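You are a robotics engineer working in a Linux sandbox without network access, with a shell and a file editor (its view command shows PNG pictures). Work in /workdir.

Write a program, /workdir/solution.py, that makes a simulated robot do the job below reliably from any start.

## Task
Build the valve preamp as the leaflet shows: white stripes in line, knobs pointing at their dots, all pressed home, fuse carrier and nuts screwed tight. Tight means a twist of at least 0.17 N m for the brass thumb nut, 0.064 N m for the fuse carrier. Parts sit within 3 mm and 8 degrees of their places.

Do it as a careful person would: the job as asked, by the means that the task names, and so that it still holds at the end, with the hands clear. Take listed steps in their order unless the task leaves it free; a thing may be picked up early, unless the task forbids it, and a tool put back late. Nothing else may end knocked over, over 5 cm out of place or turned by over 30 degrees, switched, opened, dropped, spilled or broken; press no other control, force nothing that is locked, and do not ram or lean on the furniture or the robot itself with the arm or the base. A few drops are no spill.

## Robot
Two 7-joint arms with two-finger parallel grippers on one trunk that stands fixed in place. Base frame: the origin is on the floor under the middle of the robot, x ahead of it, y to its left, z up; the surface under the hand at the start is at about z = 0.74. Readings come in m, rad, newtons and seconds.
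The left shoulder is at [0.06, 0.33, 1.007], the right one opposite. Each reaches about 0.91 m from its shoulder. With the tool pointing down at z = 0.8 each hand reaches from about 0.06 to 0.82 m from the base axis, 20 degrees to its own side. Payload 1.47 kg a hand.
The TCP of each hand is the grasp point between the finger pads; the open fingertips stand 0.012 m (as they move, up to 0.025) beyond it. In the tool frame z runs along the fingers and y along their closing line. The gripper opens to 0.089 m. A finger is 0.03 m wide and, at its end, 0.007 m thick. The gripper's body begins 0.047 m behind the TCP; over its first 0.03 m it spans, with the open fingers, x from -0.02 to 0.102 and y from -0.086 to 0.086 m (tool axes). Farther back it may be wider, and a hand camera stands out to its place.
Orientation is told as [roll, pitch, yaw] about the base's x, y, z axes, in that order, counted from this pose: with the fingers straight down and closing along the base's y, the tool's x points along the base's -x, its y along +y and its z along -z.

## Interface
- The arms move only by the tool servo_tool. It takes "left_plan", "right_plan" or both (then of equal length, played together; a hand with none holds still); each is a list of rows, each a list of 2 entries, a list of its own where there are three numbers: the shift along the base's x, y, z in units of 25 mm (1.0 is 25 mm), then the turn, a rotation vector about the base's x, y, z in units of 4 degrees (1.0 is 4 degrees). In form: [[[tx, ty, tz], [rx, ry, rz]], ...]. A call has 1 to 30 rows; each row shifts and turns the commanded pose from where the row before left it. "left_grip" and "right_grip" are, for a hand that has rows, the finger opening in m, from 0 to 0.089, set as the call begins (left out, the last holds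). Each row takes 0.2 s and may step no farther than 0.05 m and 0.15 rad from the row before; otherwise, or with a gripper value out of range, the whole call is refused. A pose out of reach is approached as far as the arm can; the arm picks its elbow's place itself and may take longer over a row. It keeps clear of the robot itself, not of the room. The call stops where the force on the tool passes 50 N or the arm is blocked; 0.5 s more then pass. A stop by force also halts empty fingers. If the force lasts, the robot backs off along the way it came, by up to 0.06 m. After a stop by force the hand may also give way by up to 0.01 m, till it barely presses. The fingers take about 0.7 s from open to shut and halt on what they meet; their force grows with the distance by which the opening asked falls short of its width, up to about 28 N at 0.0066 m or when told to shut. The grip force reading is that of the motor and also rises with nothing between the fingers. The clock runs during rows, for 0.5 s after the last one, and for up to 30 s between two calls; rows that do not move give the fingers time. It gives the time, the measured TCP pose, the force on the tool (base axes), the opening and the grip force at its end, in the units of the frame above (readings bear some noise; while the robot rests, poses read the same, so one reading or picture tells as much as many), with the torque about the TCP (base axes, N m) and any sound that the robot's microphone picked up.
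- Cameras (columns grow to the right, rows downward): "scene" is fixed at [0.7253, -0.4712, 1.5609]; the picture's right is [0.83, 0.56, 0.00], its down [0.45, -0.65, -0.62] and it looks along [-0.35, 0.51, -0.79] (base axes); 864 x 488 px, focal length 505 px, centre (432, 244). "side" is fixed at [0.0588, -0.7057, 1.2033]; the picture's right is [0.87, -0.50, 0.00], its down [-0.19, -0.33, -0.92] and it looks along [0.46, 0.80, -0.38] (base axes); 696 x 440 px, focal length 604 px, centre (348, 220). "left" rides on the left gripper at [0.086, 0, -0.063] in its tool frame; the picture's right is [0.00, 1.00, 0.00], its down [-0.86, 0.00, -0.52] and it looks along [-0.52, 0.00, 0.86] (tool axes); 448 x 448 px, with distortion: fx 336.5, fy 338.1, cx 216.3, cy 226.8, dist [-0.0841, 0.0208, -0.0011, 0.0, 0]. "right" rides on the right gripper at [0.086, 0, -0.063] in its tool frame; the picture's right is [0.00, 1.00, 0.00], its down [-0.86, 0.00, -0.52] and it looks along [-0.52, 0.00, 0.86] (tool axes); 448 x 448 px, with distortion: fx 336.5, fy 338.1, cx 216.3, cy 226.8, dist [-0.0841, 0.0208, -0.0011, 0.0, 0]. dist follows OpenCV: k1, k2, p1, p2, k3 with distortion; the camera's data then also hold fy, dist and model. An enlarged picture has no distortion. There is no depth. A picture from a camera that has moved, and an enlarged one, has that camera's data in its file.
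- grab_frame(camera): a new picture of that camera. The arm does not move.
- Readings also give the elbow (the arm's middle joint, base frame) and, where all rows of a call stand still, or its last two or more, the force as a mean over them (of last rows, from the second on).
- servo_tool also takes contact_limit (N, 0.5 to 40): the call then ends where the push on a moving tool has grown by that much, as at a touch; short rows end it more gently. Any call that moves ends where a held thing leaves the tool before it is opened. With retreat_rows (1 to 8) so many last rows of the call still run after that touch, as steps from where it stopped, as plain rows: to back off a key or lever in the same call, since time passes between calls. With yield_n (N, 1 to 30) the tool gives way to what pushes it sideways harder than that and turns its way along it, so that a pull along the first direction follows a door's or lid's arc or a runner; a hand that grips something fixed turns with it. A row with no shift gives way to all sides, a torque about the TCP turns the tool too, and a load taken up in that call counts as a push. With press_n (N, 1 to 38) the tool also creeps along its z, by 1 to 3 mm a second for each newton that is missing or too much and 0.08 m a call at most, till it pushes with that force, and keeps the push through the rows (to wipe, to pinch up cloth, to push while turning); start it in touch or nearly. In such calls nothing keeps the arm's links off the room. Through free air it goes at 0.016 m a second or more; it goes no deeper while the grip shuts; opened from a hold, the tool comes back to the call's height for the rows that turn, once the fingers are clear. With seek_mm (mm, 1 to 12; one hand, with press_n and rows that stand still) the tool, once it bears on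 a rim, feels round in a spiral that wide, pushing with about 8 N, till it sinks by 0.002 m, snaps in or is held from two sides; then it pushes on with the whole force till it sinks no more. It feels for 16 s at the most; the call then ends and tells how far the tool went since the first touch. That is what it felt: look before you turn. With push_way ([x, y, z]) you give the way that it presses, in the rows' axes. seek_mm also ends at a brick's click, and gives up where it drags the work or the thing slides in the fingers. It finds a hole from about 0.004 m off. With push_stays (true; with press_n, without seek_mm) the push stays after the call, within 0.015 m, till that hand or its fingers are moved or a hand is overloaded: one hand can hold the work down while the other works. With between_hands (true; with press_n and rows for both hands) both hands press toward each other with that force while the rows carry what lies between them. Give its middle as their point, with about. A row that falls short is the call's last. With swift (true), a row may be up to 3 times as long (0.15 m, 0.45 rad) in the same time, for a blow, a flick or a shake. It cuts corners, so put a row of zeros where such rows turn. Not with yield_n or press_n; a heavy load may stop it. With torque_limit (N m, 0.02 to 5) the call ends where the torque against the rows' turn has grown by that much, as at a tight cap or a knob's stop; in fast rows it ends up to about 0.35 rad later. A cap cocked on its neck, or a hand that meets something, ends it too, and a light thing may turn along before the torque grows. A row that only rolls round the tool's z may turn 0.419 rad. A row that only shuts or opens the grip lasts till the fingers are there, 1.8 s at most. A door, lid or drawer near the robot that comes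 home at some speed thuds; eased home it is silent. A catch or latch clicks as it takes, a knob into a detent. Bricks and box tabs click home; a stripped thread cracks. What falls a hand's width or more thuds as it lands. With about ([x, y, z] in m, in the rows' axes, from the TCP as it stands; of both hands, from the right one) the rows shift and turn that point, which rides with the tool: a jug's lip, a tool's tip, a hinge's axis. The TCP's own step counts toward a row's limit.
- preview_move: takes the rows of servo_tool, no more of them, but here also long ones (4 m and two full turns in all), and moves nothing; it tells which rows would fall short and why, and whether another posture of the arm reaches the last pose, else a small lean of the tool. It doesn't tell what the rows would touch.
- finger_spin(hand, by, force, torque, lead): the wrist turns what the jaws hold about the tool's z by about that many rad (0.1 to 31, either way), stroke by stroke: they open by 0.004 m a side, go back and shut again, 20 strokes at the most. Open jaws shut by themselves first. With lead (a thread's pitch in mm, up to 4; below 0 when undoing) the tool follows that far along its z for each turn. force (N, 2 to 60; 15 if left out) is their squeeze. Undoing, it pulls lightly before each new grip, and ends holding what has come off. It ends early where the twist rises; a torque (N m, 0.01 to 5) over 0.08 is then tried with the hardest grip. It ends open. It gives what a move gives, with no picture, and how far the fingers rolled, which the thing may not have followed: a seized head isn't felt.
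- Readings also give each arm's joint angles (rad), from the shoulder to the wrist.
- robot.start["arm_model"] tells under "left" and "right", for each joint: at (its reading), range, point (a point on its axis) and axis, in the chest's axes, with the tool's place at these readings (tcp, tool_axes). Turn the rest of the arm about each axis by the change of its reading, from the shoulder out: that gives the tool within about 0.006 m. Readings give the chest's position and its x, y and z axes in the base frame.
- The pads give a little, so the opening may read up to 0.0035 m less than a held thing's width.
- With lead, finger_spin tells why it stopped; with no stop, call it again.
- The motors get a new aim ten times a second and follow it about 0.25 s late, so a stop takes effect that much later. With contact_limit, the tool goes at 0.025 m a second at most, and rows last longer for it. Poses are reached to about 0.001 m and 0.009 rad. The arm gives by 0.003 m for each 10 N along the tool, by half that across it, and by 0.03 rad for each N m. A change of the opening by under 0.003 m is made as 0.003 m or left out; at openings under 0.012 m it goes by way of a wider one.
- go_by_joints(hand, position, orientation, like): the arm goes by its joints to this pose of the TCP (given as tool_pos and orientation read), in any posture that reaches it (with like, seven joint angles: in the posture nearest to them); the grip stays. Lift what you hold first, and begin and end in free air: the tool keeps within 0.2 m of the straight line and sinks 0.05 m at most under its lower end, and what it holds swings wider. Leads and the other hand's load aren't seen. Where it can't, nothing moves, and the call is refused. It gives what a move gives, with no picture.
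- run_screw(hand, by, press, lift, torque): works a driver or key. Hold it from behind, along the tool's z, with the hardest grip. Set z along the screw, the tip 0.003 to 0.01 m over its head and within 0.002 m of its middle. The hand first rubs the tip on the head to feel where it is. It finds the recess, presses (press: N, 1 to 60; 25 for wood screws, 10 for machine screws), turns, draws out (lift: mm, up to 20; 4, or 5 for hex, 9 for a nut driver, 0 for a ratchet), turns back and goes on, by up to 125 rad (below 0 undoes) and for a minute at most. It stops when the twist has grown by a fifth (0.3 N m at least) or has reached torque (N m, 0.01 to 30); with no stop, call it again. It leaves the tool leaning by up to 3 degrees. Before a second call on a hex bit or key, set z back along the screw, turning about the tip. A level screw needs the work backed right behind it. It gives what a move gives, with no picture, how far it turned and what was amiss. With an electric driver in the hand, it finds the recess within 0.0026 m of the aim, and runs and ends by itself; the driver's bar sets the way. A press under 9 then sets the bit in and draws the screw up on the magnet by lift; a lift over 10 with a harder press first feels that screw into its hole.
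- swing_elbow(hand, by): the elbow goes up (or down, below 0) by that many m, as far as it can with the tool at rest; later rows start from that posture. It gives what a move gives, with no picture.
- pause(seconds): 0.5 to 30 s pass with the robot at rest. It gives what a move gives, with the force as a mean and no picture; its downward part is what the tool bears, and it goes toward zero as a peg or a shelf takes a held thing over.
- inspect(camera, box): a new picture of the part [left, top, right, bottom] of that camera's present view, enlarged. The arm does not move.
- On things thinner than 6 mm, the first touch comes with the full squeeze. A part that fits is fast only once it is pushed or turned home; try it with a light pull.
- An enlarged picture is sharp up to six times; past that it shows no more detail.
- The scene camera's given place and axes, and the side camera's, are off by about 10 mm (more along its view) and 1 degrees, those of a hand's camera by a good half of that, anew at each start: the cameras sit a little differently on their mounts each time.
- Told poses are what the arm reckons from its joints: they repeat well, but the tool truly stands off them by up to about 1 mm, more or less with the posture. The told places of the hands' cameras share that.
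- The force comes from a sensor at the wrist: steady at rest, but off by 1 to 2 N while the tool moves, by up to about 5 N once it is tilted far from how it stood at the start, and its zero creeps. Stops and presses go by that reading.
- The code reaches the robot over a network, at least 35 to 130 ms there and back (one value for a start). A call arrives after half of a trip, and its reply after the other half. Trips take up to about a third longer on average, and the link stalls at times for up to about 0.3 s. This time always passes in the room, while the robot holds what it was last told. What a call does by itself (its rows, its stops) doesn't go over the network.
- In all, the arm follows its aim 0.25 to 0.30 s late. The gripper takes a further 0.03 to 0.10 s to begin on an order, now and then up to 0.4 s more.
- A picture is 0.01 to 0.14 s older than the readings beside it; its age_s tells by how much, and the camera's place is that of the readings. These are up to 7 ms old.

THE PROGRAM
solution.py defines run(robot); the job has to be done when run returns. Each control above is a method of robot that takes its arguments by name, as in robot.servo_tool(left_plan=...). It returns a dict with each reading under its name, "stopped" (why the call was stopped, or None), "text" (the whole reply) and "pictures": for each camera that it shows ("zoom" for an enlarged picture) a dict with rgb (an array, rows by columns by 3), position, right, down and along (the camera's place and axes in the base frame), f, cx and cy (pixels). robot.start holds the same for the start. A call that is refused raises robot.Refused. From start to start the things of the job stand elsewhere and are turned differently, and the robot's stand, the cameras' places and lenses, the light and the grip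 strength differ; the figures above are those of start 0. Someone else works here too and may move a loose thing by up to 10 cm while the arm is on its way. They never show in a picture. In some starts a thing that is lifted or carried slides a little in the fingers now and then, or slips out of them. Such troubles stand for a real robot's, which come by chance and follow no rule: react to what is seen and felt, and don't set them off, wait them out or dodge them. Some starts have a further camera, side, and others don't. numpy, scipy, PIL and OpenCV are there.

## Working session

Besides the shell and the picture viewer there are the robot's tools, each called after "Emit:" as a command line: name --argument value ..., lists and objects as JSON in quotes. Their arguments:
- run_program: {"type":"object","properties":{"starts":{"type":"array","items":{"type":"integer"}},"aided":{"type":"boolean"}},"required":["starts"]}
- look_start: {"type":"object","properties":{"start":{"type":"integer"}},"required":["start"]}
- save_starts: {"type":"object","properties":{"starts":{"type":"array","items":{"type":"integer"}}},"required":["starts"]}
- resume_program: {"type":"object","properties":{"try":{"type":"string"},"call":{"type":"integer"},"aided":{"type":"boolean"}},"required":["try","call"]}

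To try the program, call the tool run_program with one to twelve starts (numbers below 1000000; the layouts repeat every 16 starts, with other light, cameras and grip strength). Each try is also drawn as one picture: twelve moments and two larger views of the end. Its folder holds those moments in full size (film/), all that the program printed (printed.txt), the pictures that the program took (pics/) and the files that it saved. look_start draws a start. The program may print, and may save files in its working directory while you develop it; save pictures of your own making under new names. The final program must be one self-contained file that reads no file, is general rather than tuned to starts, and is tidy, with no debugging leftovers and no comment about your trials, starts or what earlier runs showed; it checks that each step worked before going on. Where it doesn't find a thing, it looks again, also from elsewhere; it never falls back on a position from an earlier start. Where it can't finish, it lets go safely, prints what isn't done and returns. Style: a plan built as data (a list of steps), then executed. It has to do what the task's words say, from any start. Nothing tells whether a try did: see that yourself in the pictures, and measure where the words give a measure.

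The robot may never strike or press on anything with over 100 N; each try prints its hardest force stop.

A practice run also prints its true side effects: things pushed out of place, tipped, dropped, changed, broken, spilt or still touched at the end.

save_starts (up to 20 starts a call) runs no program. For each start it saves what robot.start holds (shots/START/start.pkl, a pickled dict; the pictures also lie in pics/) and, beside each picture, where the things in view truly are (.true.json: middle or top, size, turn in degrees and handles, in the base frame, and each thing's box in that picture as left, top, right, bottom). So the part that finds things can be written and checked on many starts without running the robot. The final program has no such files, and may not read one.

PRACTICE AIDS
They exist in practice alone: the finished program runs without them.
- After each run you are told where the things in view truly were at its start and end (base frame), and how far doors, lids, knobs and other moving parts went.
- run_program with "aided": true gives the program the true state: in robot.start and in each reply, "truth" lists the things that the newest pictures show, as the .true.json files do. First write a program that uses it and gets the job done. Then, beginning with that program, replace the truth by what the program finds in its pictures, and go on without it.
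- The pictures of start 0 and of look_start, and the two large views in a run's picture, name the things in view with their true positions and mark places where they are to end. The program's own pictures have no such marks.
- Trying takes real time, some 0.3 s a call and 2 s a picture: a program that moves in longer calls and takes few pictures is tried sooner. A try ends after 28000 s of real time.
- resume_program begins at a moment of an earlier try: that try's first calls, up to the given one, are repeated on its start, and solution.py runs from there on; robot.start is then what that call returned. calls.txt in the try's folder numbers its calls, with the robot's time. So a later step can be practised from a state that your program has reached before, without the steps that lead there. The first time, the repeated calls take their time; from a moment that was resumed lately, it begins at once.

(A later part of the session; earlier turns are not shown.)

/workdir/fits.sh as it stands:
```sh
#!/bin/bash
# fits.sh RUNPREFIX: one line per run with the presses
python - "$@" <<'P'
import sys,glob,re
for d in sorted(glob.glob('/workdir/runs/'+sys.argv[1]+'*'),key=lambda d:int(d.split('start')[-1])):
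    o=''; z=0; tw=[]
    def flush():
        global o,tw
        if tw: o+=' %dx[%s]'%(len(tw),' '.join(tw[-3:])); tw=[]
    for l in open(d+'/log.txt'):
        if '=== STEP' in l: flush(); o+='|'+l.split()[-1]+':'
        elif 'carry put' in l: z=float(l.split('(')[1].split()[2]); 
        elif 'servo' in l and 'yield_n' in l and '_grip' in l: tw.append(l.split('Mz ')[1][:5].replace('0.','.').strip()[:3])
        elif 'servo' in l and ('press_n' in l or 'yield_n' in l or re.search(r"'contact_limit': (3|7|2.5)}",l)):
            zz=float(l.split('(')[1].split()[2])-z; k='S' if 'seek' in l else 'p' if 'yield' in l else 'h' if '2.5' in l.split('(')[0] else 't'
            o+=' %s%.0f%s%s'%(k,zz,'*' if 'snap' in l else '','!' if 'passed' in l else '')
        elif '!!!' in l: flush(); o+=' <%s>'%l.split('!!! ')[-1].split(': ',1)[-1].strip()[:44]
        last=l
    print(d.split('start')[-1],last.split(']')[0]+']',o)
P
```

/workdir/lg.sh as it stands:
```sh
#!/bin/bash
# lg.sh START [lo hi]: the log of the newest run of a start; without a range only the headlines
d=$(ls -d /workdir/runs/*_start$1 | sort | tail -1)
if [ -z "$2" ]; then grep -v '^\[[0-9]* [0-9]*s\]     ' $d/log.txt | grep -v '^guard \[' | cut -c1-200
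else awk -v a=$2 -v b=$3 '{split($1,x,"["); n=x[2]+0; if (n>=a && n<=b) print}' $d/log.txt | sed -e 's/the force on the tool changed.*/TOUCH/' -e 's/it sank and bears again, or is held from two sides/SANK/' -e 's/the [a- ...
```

Emit:
run_program --starts '[0,1,2,3,4,5,6,7,8,10,12,15]' --aided true

```text
start 0: the program ran to its end; ended at 3254 s after 1321 calls; force stops 0; side effects: none; picture: runs/034_start0/film.png
truly, at the start (base frame, m): preamp chassis middle [0.475, 0.115, 0.834], turned 82.0 degrees; black valve guard middle [0.478, -0.236, 0.766], turned 3.0 degrees; small valve middle [0.408, 0.341, 0.791], turned -87.0 degrees; small valve middle [0.548, 0.348, 0.791], turned -87.0 degrees; large valve middle [0.478, 0.345, 0.799], turned -87.0 degrees; red input transformer middle [0.478, 0.45, 0.769], turned -111.0 degrees; blue capacitor middle [0.431, -0.098, 0.793], turned -87.0 degrees; screening can middle [0.635, 0.403, 0.771], turned 138.0 degrees; brass thumb nut middle [0.331, 0.383, 0.76], turned -72.0 degrees; blue capacitor middle [0.501, -0.095, 0.793], turned -87.0 degrees; screening can middle [0.617, 0.481, 0.771], turned -155.0 degrees; brass thumb nut middle [0.357, 0.467, 0.76], turned 148.0 degrees; fuse carrier middle [0.31, -0.106, 0.762], turned -163.0 degrees; red pointer knob middle [0.449, -0.175, 0.761], turned -158.0 degrees; blue pointer knob middle [0.54, -0.144, 0.761], turned -175.0 degrees; yellow pointer knob middle [0.349, -0.145, 0.761], turned -120.0 degrees
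truly, at the end (base frame, m): preamp chassis middle [0.475, 0.115, 0.834], turned 82.0 degrees; black valve guard middle [0.418, 0.123, 0.902], turned 81.0 degrees; small valve middle [0.407, 0.054, 0.84], turned 82.0 degrees; small valve middle [0.418, 0.124, 0.839], turned 81.0 degrees; large valve middle [0.428, 0.193, 0.848], turned 81.0 degrees; red input transformer middle [0.462, 0.026, 0.832], turned 81.0 degrees; blue capacitor middle [0.481, 0.155, 0.831], turned -144.0 degrees; screening can middle [0.407, 0.054, 0.844], turned -134.0 degrees; brass thumb nut middle [0.4, 0.003, 0.914], turned -57.0 degrees; blue capacitor middle [0.471, 0.09, 0.831], turned 127.0 degrees; screening can middle [0.418, 0.124, 0.844], turned 164.0 degrees; brass thumb nut middle [0.436, 0.244, 0.914], turned 132.0 degrees; fuse carrier middle [0.49, 0.214, 0.824], turned -112.0 degrees; red pointer knob middle [0.518, 0.008, 0.815], turned 82.0 degrees; blue pointer knob middle [0.526, 0.062, 0.815], turned 80.0 degrees; yellow pointer knob middle [0.534, 0.117, 0.815], turned 81.0 degrees
left thumb nut: the nut does not come tight
left thumb nut: the nut does not come tight
left thumb nut: the nut does not come tight
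left thumb nut: the nut does not come tight
The preamp is built.

start 1: the program ran to its end; ended at 2944 s after 1187 calls; force stops 0; side effects: none; picture: runs/034_start1/film.png
truly, at the start (base frame, m): preamp chassis middle [0.516, 0.112, 0.834], turned -93.0 degrees; black valve guard middle [0.499, -0.248, 0.766], turned -3.0 degrees; small valve middle [0.491, 0.385, 0.769], turned 79.0 degrees; small valve middle [0.626, 0.327, 0.791], turned -93.0 degrees; large valve middle [0.556, 0.33, 0.799], turned -93.0 degrees; red input transformer middle [0.353, 0.15, 0.769], turned 51.0 degrees; blue capacitor middle [0.466, -0.106, 0.793], turned -93.0 degrees; screening can middle [0.709, 0.375, 0.771], turned 156.0 degrees; brass thumb nut middle [0.437, 0.439, 0.76], turned -26.0 degrees; blue capacitor middle [0.536, -0.109, 0.793], turned -93.0 degrees; screening can middle [0.402, 0.492, 0.77], turned -102.0 degrees; brass thumb nut middle [0.539, 0.472, 0.76], turned -22.0 degrees; fuse carrier middle [0.394, -0.029, 0.762], turned 24.0 degrees; red pointer knob middle [0.479, -0.18, 0.761], turned -54.0 degrees; blue pointer knob middle [0.569, -0.195, 0.761], turned 88.0 degrees; yellow pointer knob middle [0.343, -0.122, 0.761], turned 0.0 degrees
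truly, at the end (base frame, m): preamp chassis middle [0.516, 0.112, 0.834], turned -93.0 degrees; black valve guard middle [0.573, 0.109, 0.902], turned -93.0 degrees; small valve middle [0.574, 0.109, 0.84], turned -91.0 degrees; small valve middle [0.577, 0.179, 0.839], turned -93.0 degrees; large valve middle [0.57, 0.039, 0.847], turned -93.0 degrees; red input transformer middle [0.52, 0.202, 0.832], turned -92.0 degrees; blue capacitor middle [0.514, 0.072, 0.831], turned -93.0 degrees; screening can middle [0.577, 0.179, 0.844], turned 130.0 degrees; brass thumb nut middle [0.568, -0.012, 0.914], turned -38.0 degrees; blue capacitor middle [0.517, 0.137, 0.831], turned -18.0 degrees; screening can middle [0.574, 0.109, 0.844], turned 89.0 degrees; brass thumb nut middle [0.579, 0.231, 0.914], turned 46.0 degrees; fuse carrier middle [0.511, 0.012, 0.824], turned 72.0 degrees; red pointer knob middle [0.462, 0.215, 0.815], turned -92.0 degrees; blue pointer knob middle [0.46, 0.16, 0.815], turned -94.0 degrees; yellow pointer knob middle [0.457, 0.105, 0.815], turned -92.0 degrees
right thumb nut: the nut does not come tight
right thumb nut: the nut does not come tight
The preamp is built.

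start 2: the program ran to its end; ended at 3742 s after 1498 calls; force stops 0; side effects: none; picture: runs/034_start2/film.png
truly, at the start (base frame, m): preamp chassis middle [0.572, 0.124, 0.834], turned -83.0 degrees; black valve guard middle [0.587, -0.26, 0.766], turned 2.0 degrees; small valve middle [0.523, 0.318, 0.791], turned -88.0 degrees; small valve middle [0.663, 0.324, 0.791], turned -88.0 degrees; large valve middle [0.593, 0.321, 0.799], turned -88.0 degrees; red input transformer middle [0.427, 0.106, 0.769], turned 75.0 degrees; blue capacitor middle [0.541, -0.122, 0.793], turned -88.0 degrees; screening can middle [0.411, 0.44, 0.771], turned 171.0 degrees; brass thumb nut middle [0.468, 0.459, 0.76], turned 67.0 degrees; blue capacitor middle [0.611, -0.119, 0.793], turned -88.0 degrees; screening can middle [0.698, 0.383, 0.771], turned -151.0 degrees; brass thumb nut middle [0.515, 0.388, 0.76], turned -88.0 degrees; fuse carrier middle [0.409, -0.119, 0.754], turned 152.0 degrees; red pointer knob middle [0.514, -0.195, 0.761], turned 38.0 degrees; blue pointer knob middle [0.646, -0.167, 0.761], turned -21.0 degrees; yellow pointer knob middle [0.435, -0.216, 0.761], turned -30.0 degrees
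truly, at the end (base frame, m): preamp chassis middle [0.572, 0.124, 0.834], turned -84.0 degrees; black valve guard middle [0.629, 0.13, 0.902], turned 97.0 degrees; small valve middle [0.63, 0.13, 0.84], turned -84.0 degrees; small valve middle [0.622, 0.2, 0.84], turned -83.0 degrees; large valve middle [0.638, 0.061, 0.848], turned -83.0 degrees; red input transformer middle [0.563, 0.213, 0.833], turned -85.0 degrees; blue capacitor middle [0.577, 0.084, 0.831], turned 51.0 degrees; screening can middle [0.63, 0.13, 0.844], turned -130.0 degrees; brass thumb nut middle [0.643, 0.009, 0.914], turned 158.0 degrees; blue capacitor middle [0.569, 0.148, 0.831], turned -84.0 degrees; screening can middle [0.622, 0.2, 0.844], turned 158.0 degrees; brass thumb nut middle [0.616, 0.251, 0.914], turned -139.0 degrees; fuse carrier middle [0.583, 0.024, 0.824], turned 126.0 degrees; red pointer knob middle [0.503, 0.216, 0.814], turned -84.0 degrees; blue pointer knob middle [0.509, 0.162, 0.815], turned -83.0 degrees; yellow pointer knob middle [0.516, 0.107, 0.815], turned -83.0 degrees
right thumb nut: the nut does not come tight
right thumb nut: the nut does not come tight
right thumb nut: the nut does not come tight
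right thumb nut: the nut does not come tight
right thumb nut: the nut does not come tight
right thumb nut: the nut does not come tight
Not done: right thumb nut

start 3: the program ran to its end; ended at 754 s after 414 calls; force stops 0; side effects: none; picture: runs/034_start3/film.png
truly, at the start (base frame, m): preamp chassis middle [0.643, 0.047, 0.834], turned -87.0 degrees; black valve guard middle [0.659, -0.312, 0.766], turned 3.0 degrees; small valve middle [0.571, 0.223, 0.767], turned 103.0 degrees; small valve middle [0.733, 0.272, 0.791], turned -87.0 degrees; large valve middle [0.663, 0.268, 0.799], turned -87.0 degrees; red input transformer middle [0.505, 0.196, 0.769], turned 54.0 degrees; blue capacitor middle [0.613, -0.174, 0.793], turned -87.0 degrees; screening can middle [0.623, 0.403, 0.771], turned -35.0 degrees; brass thumb nut middle [0.47, 0.295, 0.76], turned -65.0 degrees; blue capacitor middle [0.683, -0.171, 0.793], turned -87.0 degrees; screening can middle [0.529, 0.356, 0.771], turned -149.0 degrees; brass thumb nut middle [0.611, 0.338, 0.76], turned -4.0 degrees; fuse carrier middle [0.537, -0.14, 0.761], turned 70.0 degrees; red pointer knob middle [0.588, -0.223, 0.761], turned 176.0 degrees; blue pointer knob middle [0.73, -0.191, 0.761], turned 45.0 degrees; yellow pointer knob middle [0.513, -0.223, 0.761], turned -45.0 degrees
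truly, at the end (base frame, m): preamp chassis middle [0.643, 0.047, 0.834], turned -87.0 degrees; black valve guard middle [0.659, -0.312, 0.766], turned 3.0 degrees; small valve middle [0.571, 0.223, 0.767], turned 103.0 degrees; small valve middle [0.733, 0.272, 0.791], turned -87.0 degrees; large valve middle [0.663, 0.268, 0.799], turned -87.0 degrees; red input transformer middle [0.505, 0.196, 0.769], turned 54.0 degrees; blue capacitor middle [0.613, -0.174, 0.793], turned -87.0 degrees; screening can middle [0.623, 0.403, 0.771], turned -35.0 degrees; brass thumb nut middle [0.47, 0.295, 0.76], turned -65.0 degrees; blue capacitor middle [0.683, -0.171, 0.793], turned -87.0 degrees; screening can middle [0.529, 0.356, 0.771], turned -149.0 degrees; brass thumb nut middle [0.611, 0.338, 0.76], turned -4.0 degrees; fuse carrier middle [0.537, -0.14, 0.761], turned 70.0 degrees; red pointer knob middle [0.588, -0.223, 0.761], turned 176.0 degrees; blue pointer knob middle [0.73, -0.191, 0.761], turned 45.0 degrees; yellow pointer knob middle [0.513, -0.223, 0.761], turned -45.0 degrees
valve V1: the left camera could not be calibrated
valve V1: the left camera could not be calibrated
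valve V1: the left camera could not be calibrated
valve V1: the left camera could not be calibrated
valve V1: the left camera could not be calibrated
valve V1: the left camera could not be calibrated
Not done: valve V1, valve V2, valve V3, can over V1, can over V2, capacitor C1, capacitor C2, transformer T1, fuse carrier F1, knob GAIN, knob TONE, knob LEVEL, valve guard, left thumb nut, right thumb nut

start 4: the program ran to its end; ended at 4466 s after 1834 calls; force stops 0; side effects: none; picture: runs/034_start4/film.png
truly, at the start (base frame, m): preamp chassis middle [0.513, 0.005, 0.834], turned 91.0 degrees; black valve guard middle [0.506, -0.392, 0.766], turned 0.0 degrees; small valve middle [0.47, 0.188, 0.791], turned -90.0 degrees; small valve middle [0.61, 0.187, 0.791], turned -90.0 degrees; large valve middle [0.54, 0.188, 0.799], turned -90.0 degrees; red input transformer middle [0.37, 0.011, 0.769], turned -135.0 degrees; blue capacitor middle [0.467, -0.252, 0.793], turned -90.0 degrees; screening can middle [0.658, 0.283, 0.771], turned -150.0 degrees; brass thumb nut middle [0.367, 0.287, 0.76], turned 30.0 degrees; blue capacitor middle [0.537, -0.252, 0.793], turned -90.0 degrees; screening can middle [0.404, 0.341, 0.771], turned -93.0 degrees; brass thumb nut middle [0.5, 0.322, 0.76], turned 35.0 degrees; fuse carrier middle [0.417, -0.176, 0.761], turned 55.0 degrees; red pointer knob middle [0.496, -0.345, 0.761], turned -2.0 degrees; blue pointer knob middle [0.555, -0.322, 0.761], turned 132.0 degrees; yellow pointer knob middle [0.35, -0.335, 0.761], turned 131.0 degrees
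truly, at the end (base frame, m): preamp chassis middle [0.513, 0.005, 0.834], turned 90.0 degrees; black valve guard middle [0.455, 0.005, 0.902], turned 91.0 degrees; small valve middle [0.455, -0.065, 0.839], turned 89.0 degrees; small valve middle [0.455, 0.005, 0.84], turned 89.0 degrees; large valve middle [0.455, 0.075, 0.847], turned 90.0 degrees; red input transformer middle [0.514, -0.085, 0.832], turned 90.0 degrees; blue capacitor middle [0.513, 0.045, 0.831], turned 150.0 degrees; screening can middle [0.456, -0.065, 0.844], turned 30.0 degrees; brass thumb nut middle [0.456, -0.117, 0.914], turned 18.0 degrees; blue capacitor middle [0.513, -0.02, 0.831], turned 45.0 degrees; screening can middle [0.455, 0.005, 0.844], turned 46.0 degrees; brass thumb nut middle [0.454, 0.127, 0.914], turned -93.0 degrees; fuse carrier middle [0.512, 0.105, 0.824], turned 137.0 degrees; red pointer knob middle [0.572, -0.094, 0.815], turned 90.0 degrees; blue pointer knob middle [0.572, -0.039, 0.815], turned 91.0 degrees; yellow pointer knob middle [0.571, 0.016, 0.815], turned 90.0 degrees
transformer T1: the transformer would not go down
left thumb nut: the nut does not come tight
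left thumb nut: the nut does not come tight
left thumb nut: the nut does not come tight
right thumb nut: the nut does not come tight
right thumb nut: the nut does not come tight
right thumb nut: the nut does not come tight
right thumb nut: the nut does not come tight
right thumb nut: the nut does not come tight
The preamp is built.

start 5: the program ran to its end; ended at 3942 s after 1570 calls; force stops 0; side effects: none; picture: runs/034_start5/film.png
truly, at the start (base frame, m): preamp chassis middle [0.547, -0.125, 0.834], turned -89.0 degrees; black valve guard middle [0.556, -0.485, 0.766], turned 1.0 degrees; small valve middle [0.517, 0.05, 0.786], turned -138.0 degrees; small valve middle [0.641, 0.098, 0.791], turned -89.0 degrees; large valve middle [0.571, 0.096, 0.799], turned -89.0 degrees; red input transformer middle [0.416, -0.041, 0.769], turned 13.0 degrees; blue capacitor middle [0.513, -0.346, 0.793], turned -89.0 degrees; screening can middle [0.743, 0.18, 0.771], turned 49.0 degrees; brass thumb nut middle [0.427, 0.192, 0.76], turned -26.0 degrees; blue capacitor middle [0.583, -0.344, 0.793], turned -89.0 degrees; screening can middle [0.626, 0.239, 0.771], turned -149.0 degrees; brass thumb nut middle [0.522, 0.133, 0.76], turned -174.0 degrees; fuse carrier middle [0.407, -0.296, 0.761], turned -88.0 degrees; red pointer knob middle [0.514, -0.416, 0.761], turned -77.0 degrees; blue pointer knob middle [0.636, -0.348, 0.761], turned 71.0 degrees; yellow pointer knob middle [0.469, -0.436, 0.761], turned -124.0 degrees
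truly, at the end (base frame, m): preamp chassis middle [0.547, -0.125, 0.834], turned -89.0 degrees; black valve guard middle [0.606, -0.123, 0.902], turned -89.0 degrees; small valve middle [0.605, -0.123, 0.839], turned -87.0 degrees; small valve middle [0.603, -0.053, 0.84], turned -91.0 degrees; large valve middle [0.606, -0.193, 0.848], turned -89.0 degrees; red input transformer middle [0.545, -0.035, 0.833], turned -89.0 degrees; blue capacitor middle [0.548, -0.165, 0.831], turned -14.0 degrees; screening can middle [0.603, -0.053, 0.844], turned -104.0 degrees; brass thumb nut middle [0.608, -0.245, 0.914], turned -169.0 degrees; blue capacitor middle [0.546, -0.1, 0.831], turned 166.0 degrees; screening can middle [0.605, -0.123, 0.844], turned -88.0 degrees; brass thumb nut middle [0.602, -0.001, 0.914], turned -141.0 degrees; fuse carrier middle [0.549, -0.225, 0.824], turned 121.0 degrees; red pointer knob middle [0.487, -0.026, 0.815], turned -89.0 degrees; blue pointer knob middle [0.488, -0.081, 0.815], turned -91.0 degrees; yellow pointer knob middle [0.489, -0.136, 0.815], turned -89.0 degrees
transformer T1: the transformer has moved
transformer T1: the transformer would not go in
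knob GAIN: the right hand was stopped: stopped in row 7 (right hand): the held thing left the tool; the commanded pose is now the measured one
left thumb nut: the nut does not come tight
right thumb nut: the right hand was stopped: stopped in row 7 (right hand): the held thing left the tool; the commanded pose is now the measured one
right thumb nut: the nut does not come tight
The preamp is built.

start 6: the program ran to its end; ended at 2705 s after 1069 calls; force stops 0; side effects: none; picture: runs/034_start6/film.png
truly, at the start (base frame, m): preamp chassis middle [0.441, 0.048, 0.834], turned 86.0 degrees; black valve guard middle [0.508, -0.285, 0.766], turned 4.0 degrees; small valve middle [0.432, 0.291, 0.791], turned -86.0 degrees; small valve middle [0.571, 0.3, 0.791], turned -86.0 degrees; large valve middle [0.501, 0.296, 0.799], turned -86.0 degrees; red input transformer middle [0.338, 0.242, 0.769], turned -92.0 degrees; blue capacitor middle [0.459, -0.148, 0.793], turned -86.0 degrees; screening can middle [0.302, 0.415, 0.771], turned 129.0 degrees; brass thumb nut middle [0.381, 0.373, 0.76], turned 8.0 degrees; blue capacitor middle [0.529, -0.143, 0.793], turned -86.0 degrees; screening can middle [0.482, 0.45, 0.771], turned 58.0 degrees; brass thumb nut middle [0.423, 0.393, 0.76], turned 75.0 degrees; fuse carrier middle [0.389, -0.152, 0.774], turned -86.0 degrees; red pointer knob middle [0.505, -0.214, 0.761], turned -4.0 degrees; blue pointer knob middle [0.582, -0.217, 0.761], turned -41.0 degrees; yellow pointer knob middle [0.427, -0.216, 0.761], turned -69.0 degrees
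truly, at the end (base frame, m): preamp chassis middle [0.44, 0.049, 0.834], turned 86.0 degrees; black valve guard middle [0.383, 0.054, 0.902], turned 86.0 degrees; small valve middle [0.378, -0.017, 0.84], turned 86.0 degrees; small valve middle [0.383, 0.053, 0.839], turned 87.0 degrees; large valve middle [0.387, 0.123, 0.847], turned 86.0 degrees; red input transformer middle [0.434, -0.041, 0.832], turned 85.0 degrees; blue capacitor middle [0.439, 0.024, 0.831], turned 116.0 degrees; screening can middle [0.378, -0.017, 0.844], turned -20.0 degrees; brass thumb nut middle [0.374, -0.069, 0.914], turned -166.0 degrees; blue capacitor middle [0.443, 0.089, 0.831], turned 161.0 degrees; screening can middle [0.383, 0.053, 0.844], turned -123.0 degrees; brass thumb nut middle [0.391, 0.174, 0.914], turned 32.0 degrees; fuse carrier middle [0.447, 0.148, 0.824], turned 101.0 degrees; red pointer knob middle [0.491, -0.055, 0.815], turned 87.0 degrees; blue pointer knob middle [0.495, 0.0, 0.815], turned 86.0 degrees; yellow pointer knob middle [0.499, 0.055, 0.815], turned 85.0 degrees
left thumb nut: the nut does not come tight
left thumb nut: the nut does not come tight
The preamp is built.

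start 7: the program ran to its end; ended at 2874 s after 1077 calls; force stops 0; side effects: none; picture: runs/034_start7/film.png
truly, at the start (base frame, m): preamp chassis middle [0.544, 0.119, 0.834], turned -90.0 degrees; black valve guard middle [0.547, -0.241, 0.766], turned 0.0 degrees; small valve middle [0.502, 0.339, 0.791], turned -90.0 degrees; small valve middle [0.635, 0.296, 0.786], turned -167.0 degrees; large valve middle [0.572, 0.34, 0.799], turned -90.0 degrees; red input transformer middle [0.402, 0.488, 0.769], turned 140.0 degrees; blue capacitor middle [0.506, -0.101, 0.793], turned -90.0 degrees; screening can middle [0.597, 0.468, 0.77], turned -98.0 degrees; brass thumb nut middle [0.455, 0.377, 0.76], turned 43.0 degrees; blue capacitor middle [0.576, -0.1, 0.793], turned -90.0 degrees; screening can middle [0.558, 0.414, 0.771], turned 123.0 degrees; brass thumb nut middle [0.497, 0.409, 0.76], turned -90.0 degrees; fuse carrier middle [0.436, -0.102, 0.774], turned -90.0 degrees; red pointer knob middle [0.498, -0.311, 0.752], turned -171.0 degrees; blue pointer knob middle [0.547, -0.149, 0.761], turned 141.0 degrees; yellow pointer knob middle [0.377, -0.181, 0.761], turned 174.0 degrees
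truly, at the end (base frame, m): preamp chassis middle [0.544, 0.119, 0.834], turned -90.0 degrees; black valve guard middle [0.601, 0.119, 0.902], turned 90.0 degrees; small valve middle [0.601, 0.19, 0.84], turned -90.0 degrees; small valve middle [0.602, 0.12, 0.84], turned -91.0 degrees; large valve middle [0.602, 0.05, 0.847], turned -90.0 degrees; red input transformer middle [0.543, 0.209, 0.832], turned -88.0 degrees; blue capacitor middle [0.544, 0.079, 0.831], turned -120.0 degrees; screening can middle [0.602, 0.12, 0.844], turned 76.0 degrees; brass thumb nut middle [0.603, -0.002, 0.914], turned 80.0 degrees; blue capacitor middle [0.544, 0.144, 0.831], turned -60.0 degrees; screening can middle [0.601, 0.19, 0.844], turned -74.0 degrees; brass thumb nut middle [0.601, 0.242, 0.914], turned -54.0 degrees; fuse carrier middle [0.545, 0.019, 0.824], turned -90.0 degrees; red pointer knob middle [0.485, 0.219, 0.815], turned -90.0 degrees; blue pointer knob middle [0.486, 0.164, 0.815], turned -89.0 degrees; yellow pointer knob middle [0.486, 0.109, 0.815], turned -89.0 degrees
left thumb nut: the nut does not come tight
right thumb nut: the nut does not come tight
The preamp is built.

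start 8: the program ran to its end; ended at 3173 s after 1249 calls; force stops 0; side effects: none; picture: runs/034_start8/film.png
truly, at the start (base frame, m): preamp chassis middle [0.518, -0.039, 0.834], turned -93.0 degrees; black valve guard middle [0.497, -0.398, 0.766], turned -3.0 degrees; small valve middle [0.492, 0.137, 0.767], turned -85.0 degrees; small valve middle [0.626, 0.218, 0.767], turned -83.0 degrees; large valve middle [0.561, 0.179, 0.799], turned -93.0 degrees; red input transformer middle [0.478, 0.254, 0.769], turned -92.0 degrees; blue capacitor middle [0.465, -0.256, 0.793], turned -93.0 degrees; screening can middle [0.703, 0.215, 0.771], turned -179.0 degrees; brass thumb nut middle [0.381, 0.291, 0.76], turned 39.0 degrees; blue capacitor middle [0.535, -0.26, 0.793], turned -93.0 degrees; screening can middle [0.469, 0.339, 0.77], turned -151.0 degrees; brass thumb nut middle [0.541, 0.235, 0.76], turned 107.0 degrees; fuse carrier middle [0.371, -0.215, 0.761], turned -81.0 degrees; red pointer knob middle [0.479, -0.321, 0.761], turned -86.0 degrees; blue pointer knob middle [0.549, -0.32, 0.761], turned 76.0 degrees; yellow pointer knob middle [0.414, -0.32, 0.761], turned -47.0 degrees
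truly, at the end (base frame, m): preamp chassis middle [0.517, -0.039, 0.834], turned -94.0 degrees; black valve guard middle [0.575, -0.043, 0.902], turned 86.0 degrees; small valve middle [0.58, 0.027, 0.839], turned -94.0 degrees; small valve middle [0.575, -0.043, 0.839], turned -94.0 degrees; large valve middle [0.571, -0.113, 0.848], turned -93.0 degrees; red input transformer middle [0.523, 0.051, 0.832], turned -93.0 degrees; blue capacitor middle [0.515, -0.079, 0.831], turned -4.0 degrees; screening can middle [0.58, 0.027, 0.844], turned -64.0 degrees; brass thumb nut middle [0.568, -0.165, 0.914], turned 139.0 degrees; blue capacitor middle [0.519, -0.014, 0.831], turned -94.0 degrees; screening can middle [0.575, -0.043, 0.844], turned -79.0 degrees; brass thumb nut middle [0.583, 0.079, 0.914], turned -57.0 degrees; fuse carrier middle [0.511, -0.139, 0.824], turned 40.0 degrees; red pointer knob middle [0.466, 0.064, 0.815], turned -84.0 degrees; blue pointer knob middle [0.462, 0.009, 0.815], turned -95.0 degrees; yellow pointer knob middle [0.459, -0.046, 0.815], turned -93.0 degrees
left thumb nut: the nut does not come tight
left thumb nut: the nut does not come tight
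The preamp is built.

start 10: the program ran to its end; ended at 1314 s after 562 calls; force stops 0; side effects: none; picture: runs/034_start10/film.png
truly, at the start (base frame, m): preamp chassis middle [0.434, -0.06, 0.834], turned -84.0 degrees; black valve guard middle [0.471, -0.418, 0.766], turned 6.0 degrees; small valve middle [0.344, 0.228, 0.767], turned 179.0 degrees; small valve middle [0.49, 0.22, 0.768], turned 112.0 degrees; large valve middle [0.442, 0.162, 0.799], turned -84.0 degrees; red input transformer middle [0.265, 0.031, 0.769], turned 3.0 degrees; blue capacitor middle [0.417, -0.283, 0.793], turned -84.0 degrees; screening can middle [0.525, 0.314, 0.771], turned -107.0 degrees; brass thumb nut middle [0.321, 0.276, 0.76], turned -150.0 degrees; blue capacitor middle [0.486, -0.276, 0.793], turned -84.0 degrees; screening can middle [0.559, 0.248, 0.771], turned -130.0 degrees; brass thumb nut middle [0.365, 0.293, 0.76], turned 98.0 degrees; fuse carrier middle [0.266, -0.264, 0.759], turned -167.0 degrees; red pointer knob middle [0.406, -0.362, 0.761], turned -127.0 degrees; blue pointer knob middle [0.477, -0.35, 0.761], turned 160.0 degrees; yellow pointer knob middle [0.326, -0.354, 0.761], turned 55.0 degrees
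truly, at the end (base frame, m): preamp chassis middle [0.434, -0.06, 0.834], turned -84.0 degrees; black valve guard middle [0.471, -0.418, 0.766], turned 6.0 degrees; small valve middle [0.492, -0.054, 0.839], turned -85.0 degrees; small valve middle [0.485, 0.016, 0.839], turned -84.0 degrees; large valve middle [0.499, -0.124, 0.847], turned -84.0 degrees; red input transformer middle [0.426, 0.03, 0.832], turned -83.0 degrees; blue capacitor middle [0.438, -0.099, 0.831], turned 171.0 degrees; screening can middle [0.492, -0.054, 0.844], turned -9.0 degrees; brass thumb nut middle [0.321, 0.276, 0.76], turned -150.0 degrees; blue capacitor middle [0.432, -0.035, 0.831], turned 66.0 degrees; screening can middle [0.485, 0.016, 0.844], turned -54.0 degrees; brass thumb nut middle [0.365, 0.293, 0.76], turned 98.0 degrees; fuse carrier middle [0.266, -0.264, 0.759], turned -167.0 degrees; red pointer knob middle [0.406, -0.362, 0.761], turned -127.0 degrees; blue pointer knob middle [0.477, -0.35, 0.761], turned 160.0 degrees; yellow pointer knob middle [0.326, -0.354, 0.761], turned 55.0 degrees
fuse carrier F1: the right hand fell short
fuse carrier F1: the right hand fell short
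fuse carrier F1: the right hand fell short
fuse carrier F1: the right hand fell short
fuse carrier F1: the right hand fell short
fuse carrier F1: the right hand fell short
the right hand fell short
Not done: fuse carrier F1, knob GAIN, knob TONE, knob LEVEL, valve guard, left thumb nut, right thumb nut

start 12: the program ran to its end; ended at 3270 s after 1264 calls; force stops 0; side effects: none; picture: runs/034_start12/film.png
truly, at the start (base frame, m): preamp chassis middle [0.445, -0.024, 0.834], turned -90.0 degrees; black valve guard middle [0.448, -0.384, 0.766], turned 0.0 degrees; small valve middle [0.404, 0.195, 0.791], turned -90.0 degrees; small valve middle [0.554, 0.253, 0.767], turned -22.0 degrees; large valve middle [0.474, 0.196, 0.799], turned -90.0 degrees; red input transformer middle [0.368, 0.263, 0.769], turned 39.0 degrees; blue capacitor middle [0.407, -0.245, 0.793], turned -90.0 degrees; screening can middle [0.507, 0.347, 0.771], turned -124.0 degrees; brass thumb nut middle [0.371, 0.321, 0.76], turned -151.0 degrees; blue capacitor middle [0.477, -0.244, 0.793], turned -90.0 degrees; screening can middle [0.642, 0.268, 0.771], turned -37.0 degrees; brass thumb nut middle [0.448, 0.277, 0.76], turned -111.0 degrees; fuse carrier middle [0.326, -0.15, 0.761], turned -74.0 degrees; red pointer knob middle [0.427, -0.299, 0.761], turned 78.0 degrees; blue pointer knob middle [0.477, -0.328, 0.761], turned -50.0 degrees; yellow pointer knob middle [0.349, -0.3, 0.761], turned -169.0 degrees
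truly, at the end (base frame, m): preamp chassis middle [0.445, -0.024, 0.834], turned -90.0 degrees; black valve guard middle [0.502, -0.024, 0.902], turned -90.0 degrees; small valve middle [0.502, 0.046, 0.84], turned -87.0 degrees; small valve middle [0.502, -0.024, 0.839], turned -90.0 degrees; large valve middle [0.503, -0.094, 0.847], turned -90.0 degrees; red input transformer middle [0.443, 0.066, 0.832], turned -90.0 degrees; blue capacitor middle [0.445, -0.064, 0.831], turned 60.0 degrees; screening can middle [0.503, -0.024, 0.844], turned -120.0 degrees; brass thumb nut middle [0.503, -0.146, 0.914], turned -37.0 degrees; blue capacitor middle [0.444, 0.001, 0.831], turned -120.0 degrees; screening can middle [0.502, 0.046, 0.844], turned -73.0 degrees; brass thumb nut middle [0.502, 0.098, 0.914], turned 54.0 degrees; fuse carrier middle [0.445, -0.124, 0.824], turned 46.0 degrees; red pointer knob middle [0.386, 0.075, 0.815], turned -91.0 degrees; blue pointer knob middle [0.386, 0.02, 0.814], turned -90.0 degrees; yellow pointer knob middle [0.387, -0.035, 0.815], turned -90.0 degrees
left thumb nut: the nut does not come tight
left thumb nut: the nut does not come tight
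left thumb nut: the nut does not come tight
The preamp is built.

start 15: the program ran to its end; ended at 2547 s after 1139 calls; force stops 0; side effects: none; picture: runs/034_start15/film.png
truly, at the start (base frame, m): preamp chassis middle [0.524, -0.075, 0.834], turned -89.0 degrees; black valve guard middle [0.527, -0.435, 0.766], turned 1.0 degrees; small valve middle [0.429, 0.199, 0.767], turned -58.0 degrees; small valve middle [0.622, 0.146, 0.791], turned -89.0 degrees; large valve middle [0.552, 0.146, 0.799], turned -89.0 degrees; red input transformer middle [0.497, 0.19, 0.769], turned 83.0 degrees; blue capacitor middle [0.486, -0.295, 0.793], turned -89.0 degrees; screening can middle [0.683, 0.274, 0.771], turned 84.0 degrees; brass thumb nut middle [0.361, 0.229, 0.76], turned 177.0 degrees; blue capacitor middle [0.556, -0.294, 0.793], turned -89.0 degrees; screening can middle [0.726, 0.175, 0.771], turned -138.0 degrees; brass thumb nut middle [0.491, 0.269, 0.76], turned -179.0 degrees; fuse carrier middle [0.375, -0.224, 0.761], turned 89.0 degrees; red pointer knob middle [0.455, -0.353, 0.761], turned -167.0 degrees; blue pointer knob middle [0.556, -0.364, 0.761], turned -107.0 degrees; yellow pointer knob middle [0.346, -0.343, 0.752], turned -88.0 degrees
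truly, at the end (base frame, m): preamp chassis middle [0.524, -0.075, 0.834], turned -89.0 degrees; black valve guard middle [0.527, -0.435, 0.766], turned 1.0 degrees; small valve middle [0.582, -0.074, 0.839], turned -89.0 degrees; small valve middle [0.581, -0.004, 0.84], turned -91.0 degrees; large valve middle [0.582, -0.144, 0.848], turned -90.0 degrees; red input transformer middle [0.523, 0.015, 0.832], turned -90.0 degrees; blue capacitor middle [0.524, -0.115, 0.831], turned 151.0 degrees; screening can middle [0.582, -0.074, 0.844], turned 163.0 degrees; brass thumb nut middle [0.361, 0.229, 0.76], turned 177.0 degrees; blue capacitor middle [0.524, -0.05, 0.831], turned 150.0 degrees; screening can middle [0.581, -0.004, 0.844], turned 60.0 degrees; brass thumb nut middle [0.491, 0.269, 0.76], turned -179.0 degrees; fuse carrier middle [0.525, -0.175, 0.824], turned -29.0 degrees; red pointer knob middle [0.465, 0.025, 0.815], turned -89.0 degrees; blue pointer knob middle [0.465, -0.03, 0.815], turned -90.0 degrees; yellow pointer knob middle [0.346, -0.343, 0.752], turned -88.0 degrees
knob LEVEL: the yellow knob is not where it was seen
knob LEVEL: the yellow knob is not where it was seen
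knob LEVEL: the yellow knob is not where it was seen
knob LEVEL: the yellow knob is not where it was seen
knob LEVEL: the yellow knob is not where it was seen
knob LEVEL: the yellow knob is not where it was seen
Not done: knob LEVEL, valve guard, left thumb nut, right thumb nut
```

```bash
cd /workdir; ./fits.sh 034 | cut -c1-900
```

```text
0 [1321 3254s] |V1: t6 p-0*|V2: t12 S6 p0*|V3: t5 p-0*|V1: h0 h1 t13 S-0 p-10*|V2: h-0 t13 S1 p-1*|C1: t6 p0*|C2: t7 p1*|T1: h10 h9 h-1 t6 p-0*|F1: h-1 h5 t0 13x[.03 .20 .21]|GAIN: t12 S1 p-1*|TONE: t1 p-4*|LEVEL: t2 p-1*|guard: t-1|nut: t0 25x[.22 .05 .14] <the nut does not come tight> 11x[.14 .14 .15] <the nut does not come tight> 11x[.16 .13 .09] <the nut does not come tight> 15x[.12 .06 .16] <the nut does not come tight> 4x[.08 .25 .27]|nut: t-0 17x[.14 .22 .21] <The preamp is built.>
1 [1187 2944s] |V1: t6 p-0*|V2: h11 h12 h11 h1 t6 p0*|V3: t7 p0*|V1: h-0 h1 t1 p-3*|V2: h-0 t13 S1 p-6*|C1: t7 p1*|C2: t7 p1*|T1: h10 h11 h11 h10 h-1 t6 p0*|F1: h-0 h7 t-0 14x[.08 .15 .09]|GAIN: t1 p-3*|TONE: t2 p-2*|LEVEL: t1 p-8*|guard: t-1|nut: t0 20x[.16 .25 .28]|nut: t0 23x[.10 .08 .15] <the nut does not come tight> 13x[.13 .20 .19] <the nut does not come tight> 7x[.00 .19 .22] <The preamp is built.>
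2 [1498 3742s] |V1: t7 p0*|V2: t6 p0*|V3: t12 S6 p0*|V1: h0 t13 S1 p-5*|V2: h-0 t1 p-1*|C1: t6 p-0*|C2: t10 S1 p-1*|T1: h11 h9 t12 S4 p-9 t42 p39*|F1: h-0 h7 t0 11x[.02 .13 .17]|GAIN: t12 S1 p-8*|TONE: t2 p-2*|LEVEL: t2 p-2*|guard: t-0|nut: t4 S-1 23x[.18 .25 .24]|nut: t0 22x[.10 .15 .17] <the nut does not come tight> 13x[.11 .01 .22] <the nut does not come tight> 20x[.28 -.0 .20] <the nut does not come tight> 15x[.02 .22 .03] <the nut does not come tight> 13x[.08 .12 .08] <the nut does not come tight> 16x[.09 .04 .10] <the nut does not come tight> <right thumb nut>
3 [414 754s] |V1: <the left camera could not be calibrated> <the left camera could not be calibrated> <the left camera could not be calibrated> <the left camera could not be calibrated> <the left camera could not be calibrated> <the left camera could not be calibrated> <valve V1, valve V2, valve V3, can over V1, c>
4 [1834 4466s] |V1: t5 p-1*|V2: t5 p-0*|V3: t6 p0*|V1: h1 t1 p-4*|V2: h0 t13 S-1* p-1|C1: t7 p1*|C2: t6 p1*|T1: h12 h14 h14 h13 h11 h12 h14 h14 h14 h14 h12 h13 h14 h14 h14 h14 <the transformer would not go down> h0 h0 t12 S5 p0*|F1: h9 t0 11x[-.0 .09 .12]|GAIN: t2 p-5*|TONE: t2 p-3*|LEVEL: t3 p1*|guard: t11 S0|nut: t4 S-2 18x[-.0 .04 -.0] <the nut does not come tight> 11x[.07 .15 .18] <the nut does not come tight> 12x[.26 .17 .19] <the nut does not come tight> 5x[.20 .26 .24]|nut: t4 S-0 25x[.11 .07 .18] <the nut does not come tight> 16x[.25 .09 .29] <the nut does not come tight> 11x[.14 .20 .21] <the nut does not come tight> 18x[.09 .30 .12] <the nut does not come tight> 11x[.15 .27 .21] <the nut does not come tight> 4x[.19 .27 .25] <The preamp is built.>
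5 [1570 3942s] |V1: t5 p-1*|V2: h1 t5 p-1*|V3: t12 S5 p-0*|V1: h0 t1 p-0*|V2: h-0 t0 p-1*|C1: t10 S4 p-7*|C2: t6 p1*|T1: <the transformer has moved> h0 t29 S28 <the transformer would not go in> t27 h-1 t11 S2 p-1*|F1: h0 h5 t0 11x[-.0 .08 .12]|GAIN: <the right hand was stopped: stopped in row 7> h-0 h-3 t1 p-6*|TONE: t13 S1 p-1*|LEVEL: t14 S3 p-6*|guard: t-1|nut: t-0 17x[.00 -.0 -.0] <the nut does not come tight> 16x[.17 .24 .24]|nut: <the right hand was stopped: stopped in row 7> t1 23x[.19 .24 .16] <the nut does not come tight> 5x[.17 .31 .29] <The preamp is built.>
6 [1069 2705s] |V1: t6 p1*|V2: t6 p-1*|V3: t6 p0*|V1: h-0 t12 S0 p-2*|V2: h0 t0 t0 p-1*|C1: t7 p1*|C2: t7 p0*|T1: h-1 h10 h10 h11 h11 h-0 t4 p-1*|F1: t0 13x[.03 .18 .15]|GAIN: t11 S-0* p-1|TONE: t12 S0* p-0|LEVEL: t2 p-3*|guard: t1|nut: t-1 23x[.23 .26 .27] <the nut does not come tight> 11x[.32 .25 .25] <the nut does not come tight> 6x[.20 .25 .27]|nut: t3 S-2 18x[.18 .22 .26] <The preamp is built.>
7 [1077 2874s] |V1: t6 p0*|V2: h1 t12 S5 p1*|V3: t13 S6 p0*|V1: h-1 t2 p-4*|V2: h0 t1 p-6*|C1: t7 p1*|C2: t10 S4 p0*|T1: h0 t11 S4 p-12*|F1: t-0 11x[.00 .10 .15]|GAIN: h2 t12 S1* p-5|TONE: t1 p-2*|LEVEL: t12 S1 p-5*|guard: t16 S-1|nut: t0 17x[.05 -.0 .02] <the nut does not come tight> 14x[.18 .25 .23]|nut: t0 19x[.00 .02 .03] <the nut does not come tight> 6x[.14 .20 .20] <The preamp is built.>
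8 [1249 3173s] |V1: h-1 h-0 h-0 t12 S6 p-0*|V2: h-1 t12 S5 p-1*|V3: t10 S6 p0*|V1: h-0 h1 t0 t0 p-8*|V2: h-0 t29 S0 p-1*|C1: t6 p0*|C2: t7 p1*|T1: h-0 t6 p-0*|F1: h-2 h9 t18 S0 15x[.07 .14 .11]|GAIN: t1 p-2*|TONE: t11 S0 p-1*|LEVEL: t11 S0* p-4|guard: t-0|nut: t-0 22x[.17 .25 .20] <the nut does not come tight> 14x[.17 .18 .17] <the nut does not come tight> 7x[.18 .25 .21]|nut: t-0 18x[.18 .29 .28] <The preamp is built.>
10 [562 1314s] |V1: h13 h13 h13 h13 h1 t6 p-0*|V2: h10 h13 h12 h11 h0 t5 p-1*|V3: t7 p0*|V1: h-1 h0 t1 p-2*|V2: h-1 t2 p-0*|C1: t6 p-0*|C2: t10 S4 p-10*|T1: h-0 t6 p0*|F1: <the right hand fell short> <the right hand fell short> <the right hand fell short> <the right hand fell short> <the right hand fell short> <the right hand fell short> <the right hand fell short> <fuse carrier F1, knob GAIN, knob TONE, knob >
12 [1264 3270s] |V1: t10 S5 p0*|V2: h2 t6 p0*|V3: t6 p-0*|V1: h-1 t13 S-0 p-10*|V2: h0 t1 p-4*|C1: t7 p1*|C2: t8 S2* p1|T1: h-0 t11 S4 p-0*|F1: h-1 h4 t0 13x[.06 .07 .09]|GAIN: t11 S1* p-4|TONE: t2 p-6*|LEVEL: t2 p-0*|guard: t0|nut: t-1 25x[.08 .13 .08] <the nut does not come tight> 17x[.13 .22 .14] <the nut does not come tight> 11x[.21 .24 .14] <the nut does not come tight> 10x[.18 .28 .32]|nut: t-1 23x[.14 .22 .21] <The preamp is built.>
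15 [1139 2547s] |V1: t6 p-1*|V2: h3 t12 S6 p0*|V3: t6 p0*|V1: h0 h0 t-0 t-0 p-8*|V2: h1 h0 t12 S-1* p-2|C1: t6 p0*|C2: t10 S4 p-8*|T1: h-0 h0 t6 p0*|F1: h-0 h5 t0 11x[.01 .09 .12]|GAIN: t2 p-1*|TONE: t1 p-6*|LEVEL: <the yellow knob is not where it was seen> <the yellow knob is not where it was seen> <the yellow knob is not where it was seen> <the yellow knob is not where it was seen> <the yellow knob is not where it was seen> <the yellow knob is not where it was seen> <knob LEVEL, valve guard, left thumb nut, rig>
```

```bash
cd /workdir; n=$(grep -n "plan_strokes" runs/034_start2/log.txt | sed -n 4p | cut -d'[' -f2 | cut -d' ' -f1); echo $n; ./lg.sh 2 $n $((n+48)) | cut -c1-150
```

```text
983
[983] go_by r 0 {hand: right} (339.1 -482.3 1143.5 y151.3 l0.2,0.1) F [0.9 0.3 0. ] Mz 0.000 w 88.9 
[983] survey chassis (572.1 124.3 752.1 h-83.5 ax 0.00 -0.00 1.00) bench (572.4 100.5 751.9 h-87.7 ax -0.00 -0.00 1.00)
[983] plan_strokes left (643.6 9.7 934.0 y-83.5 l0.0,0.0) 25 0.1s
[984] l 5 {left_grip: 0.034} (339.1 483.4 1144.7 y-151.5 l0.3,0.1) F [-1.2 -1.8  0.2] Mz 0.000 w 33.6 
[985] l 30  (631.8 25.3 979.4 y-85.5 l0.3,-0.1) F [-0.8 -1.5  0. ] Mz 0.000 w 33.6 
[986] l 3  (642.5 9.2 967.3 y-83.6 l-0.0,0.3) F [-1.4 -1.6 -0.1] Mz 0.010 w 33.6 
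[987] l 8 {contact_limit: 4} (643.5 10.5 933.6 y-83.1 l-0.1,-0.3) F [-1.1 -1.9 -0.1] Mz 0.000 w 33.6 
[988] l 29 {yield_n: 1.5, left_grip: 0.022} (643.8 5.4 934.5 y84.6 l-0.2,0.8) F [-4.4 -2.3  0.5] Mz 0.140 w 24.8 
[989] l 5 {left_grip: 0.032} (644.9 5.6 934.2 y84.8 l-0.5,0.4) F [-1.3 -1.8 -0.1] Mz 0.000 w 32.5 
[990] l 26  (643.7 9.4 934.3 y-83.5 l-0.4,-0.2) F [-1.1 -2.1 -0.1] Mz 0.000 w 32.5 
[991] l 9 {yield_n: 1.5, left_grip: 0.02} (644.0 9.1 934.6 y-115.1 l-0.4,0.0) F [-0.5 -1.3  0.4] Mz 0.100 w 24.5 
[992] l 5 {left_grip: 0.032} (644.0 9.1 934.6 y-115.6 l-0.4,0.0) F [-1.2 -2.1 -0.1] Mz 0.000 w 31.5 
[993] l 6  (643.8 9.1 934.3 y-83.2 l0.1,0.3) F [-1.2 -1.8 -0.2] Mz -0.010 w 31.5 
[994] l 9 {yield_n: 1.5, left_grip: 0.018} (643.7 8.5 933.6 y-115.1 l0.2,-0.1) F [-0.9 -2.   0.1] Mz 0.160 w 24.5 
[995] l 5 {left_grip: 0.032} (643.7 8.5 933.6 y-115.1 l0.2,-0.1) F [-1.3 -1.8  0.1] Mz -0.010 w 31.5 
[996] l 6  (643.6 9.4 934.4 y-83.8 l-0.1,-0.0) F [-1.3 -2.1  0.1] Mz -0.010 w 31.5 
[997] l 9 {yield_n: 1.5, left_grip: 0.016} (644.1 9.4 934.7 y-115.5 l-0.0,-0.1) F [-0.7 -1.5  0.1] Mz 0.160 w 24.5 
[998] l 5 {left_grip: 0.032} (643.8 9.0 934.6 y-115.5 l-0.0,-0.1) F [-1.3 -2.1  0. ] Mz 0.000 w 31.5 
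[999] l 6  (644.4 9.5 933.9 y-83.7 l-0.1,-0.1) F [-1.3 -1.9  0. ] Mz -0.010 w 31.5 
[1000] l 9 {yield_n: 1.5, left_grip: 0.014} (644.6 10.0 933.9 y-115.4 l-0.0,-0.1) F [-0.7 -1.3  0.3] Mz 0.090 w 24.5 
[1001] l 5 {left_grip: 0.032} (643.7 9.2 933.8 y-115.5 l-0.0,-0.1) F [-1.6 -2.1  0. ] Mz 0.000 w 31.5 
[1002] l 6  (644.4 9.9 933.8 y-83.4 l0.0,-0.1) F [-1.  -1.9 -0.2] Mz 0.000 w 31.5 
[1003] l 9 {yield_n: 1.5, left_grip: 0.012} (644.4 9.6 934.0 y-115.3 l0.0,-0.3) F [ 2.5 -3.1  0.2] Mz 0.120 w 24.5 
[1004] l 5 {left_grip: 0.032} (644.1 10.6 933.7 y-115.3 l0.4,0.1) F [-1.1 -2.2 -0.1] Mz 0.000 w 31.5 
[1005] l 6  (644.1 8.6 934.7 y-83.8 l-0.3,-0.1) F [-1.1 -2.1 -0.1] Mz -0.010 w 31.5 
[1006] l 9 {yield_n: 1.5, left_grip: 0.01} (644.0 8.6 934.7 y-115.5 l-0.3,0.0) F [-2.1 -2.3 -0.1] Mz 0.070 w 24.5 
[1007] l 5 {left_grip: 0.032} (644.0 8.6 934.8 y-115.5 l-0.3,0.0) F [-1.4 -2.   0. ] Mz -0.010 w 31.5 
[1008] l 6  (644.5 9.3 933.7 y-83.5 l0.0,-0.1) F [-1.3 -2.4  0.1] Mz -0.010 w 31.5 
[1009] l 9 {yield_n: 1.5, left_grip: 0.008} (644.2 9.5 933.9 y-115.5 l-0.0,-0.1) F [ 0.7 -2.4  0.1] Mz 0.060 w 24.5 
[1010] l 5 {left_grip: 0.032} (644.2 9.5 933.9 y-115.5 l-0.0,-0.1) F [-1.3 -2.2  0.2] Mz 0.000 w 31.5 
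[1011] l 6  (643.9 9.4 933.8 y-83.5 l-0.1,-0.0) F [-1.1 -1.9  0.2] Mz 0.000 w 31.5 
[1012] l 9 {yield_n: 1.5, left_grip: 0.006} (644.3 9.6 933.9 y-115.3 l0.1,-0.2) F [-1.6 -0.7  1.1] Mz 0.110 w 24.5 
[1013] l 5 {left_grip: 0.032} (643.7 9.1 934.1 y-115.8 l0.1,-0.2) F [-1.4 -1.9 -0.1] Mz 0.000 w 31.5 
[1014] l 6  (644.2 9.2 933.5 y-83.3 l0.1,0.3) F [-1.4 -2.  -0.1] Mz 0.000 w 31.5 
[1015] l 9 {yield_n: 1.5, left_grip: 0.004} (644.6 10.3 934.3 y-115.0 l0.2,0.1) F [ 0.9 -1.2 -0.2] Mz 0.040 w 24.5 
[1016] l 5 {left_grip: 0.032} (644.0 9.6 934.3 y-115.1 l0.2,0.1) F [-1.2 -2.2 -0.1] Mz 0.000 w 31.5 
[1017] l 6  (643.8 10.1 933.5 y-83.6 l-0.0,0.2) F [-1.  -1.9  0. ] Mz 0.000 w 31.5 
[1018] l 29 {yield_n: 1.5, left_grip: 0.004} (643.8 7.0 934.4 y85.1 l-0.2,0.1) F [-4.8 -1.6  0.5] Mz 0.110 w 24.8 
[1019] l 5 {left_grip: 0.032} (644.0 7.3 934.3 y84.6 l-0.2,0.1) F [-1.5 -1.9  0.2] Mz -0.010 w 31.8 
[1020] l 26  (643.9 9.3 933.8 y-83.6 l-0.0,0.2) F [-1.9 -2.   0.1] Mz 0.000 w 31.8 
[1021] l 9 {yield_n: 1.5, left_grip: 0.002} (643.7 8.4 933.5 y-115.2 l0.0,0.1) F [-2.2 -2.8  0.5] Mz 0.010 w 24.5 
[1022] l 5 {left_grip: 0.032} (644.0 8.9 933.6 y-115.3 l0.0,0.1) F [-1.4 -1.9  0.3] Mz 0.000 w 31.5 
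[1023] l 6  (643.9 9.4 934.8 y-83.8 l-0.1,0.0) F [-1.5 -2.  -0.1] Mz 0.000 w 31.5 
[1024] l 29 {yield_n: 1.5, left_grip: 0.002} (643.9 9.3 934.8 y85.0 l-0.3,-0.3) F [-2.3 -0.8  1.2] Mz 0.220 w 24.8 
[1025] l 5 {left_grip: 0.032} (643.9 9.3 934.8 y84.5 l-0.2,-0.3) F [-1.3 -2.   0.2] Mz 0.000 w 31.8 
[1026] l 26  (643.4 8.4 932.9 y-83.6 l-0.1,-0.1) F [-1.6 -2.   0.4] Mz 0.000 w 31.8 
[1027] l 5 {left_grip: 0.032} (643.8 9.3 933.0 y-83.5 l-0.1,-0.1) F [-1.5 -2.1  0.2] Mz 0.000 w 31.8 
[1028] l 5  (643.9 8.7 968.4 y-83.5 l-0.2,-0.1) F [-1.3 -1.9  0. ] Mz 0.000 w 31.8 
[1028] !!! right thumb nut: the nut does not come tight
[1029] l 30  (347.5 466.9 1145.8 y-149.2 l-0.1,-0.4) F [-1.5 -1.8  0.4] Mz 0.000 w 31.8 
[1030] l 3  (337.7 482.6 1145.9 y-151.0 l-0.1,-0.2) F [-1.3 -2.1  0.2] Mz -0.010 w 31.8 
[1031] go_by l 0 {hand: left} (339.2 482.4 1144.1 y-151.2 l0.2,-0.0) F [-1.4 -2.   0.2] Mz 0.000 w 31.8 
```

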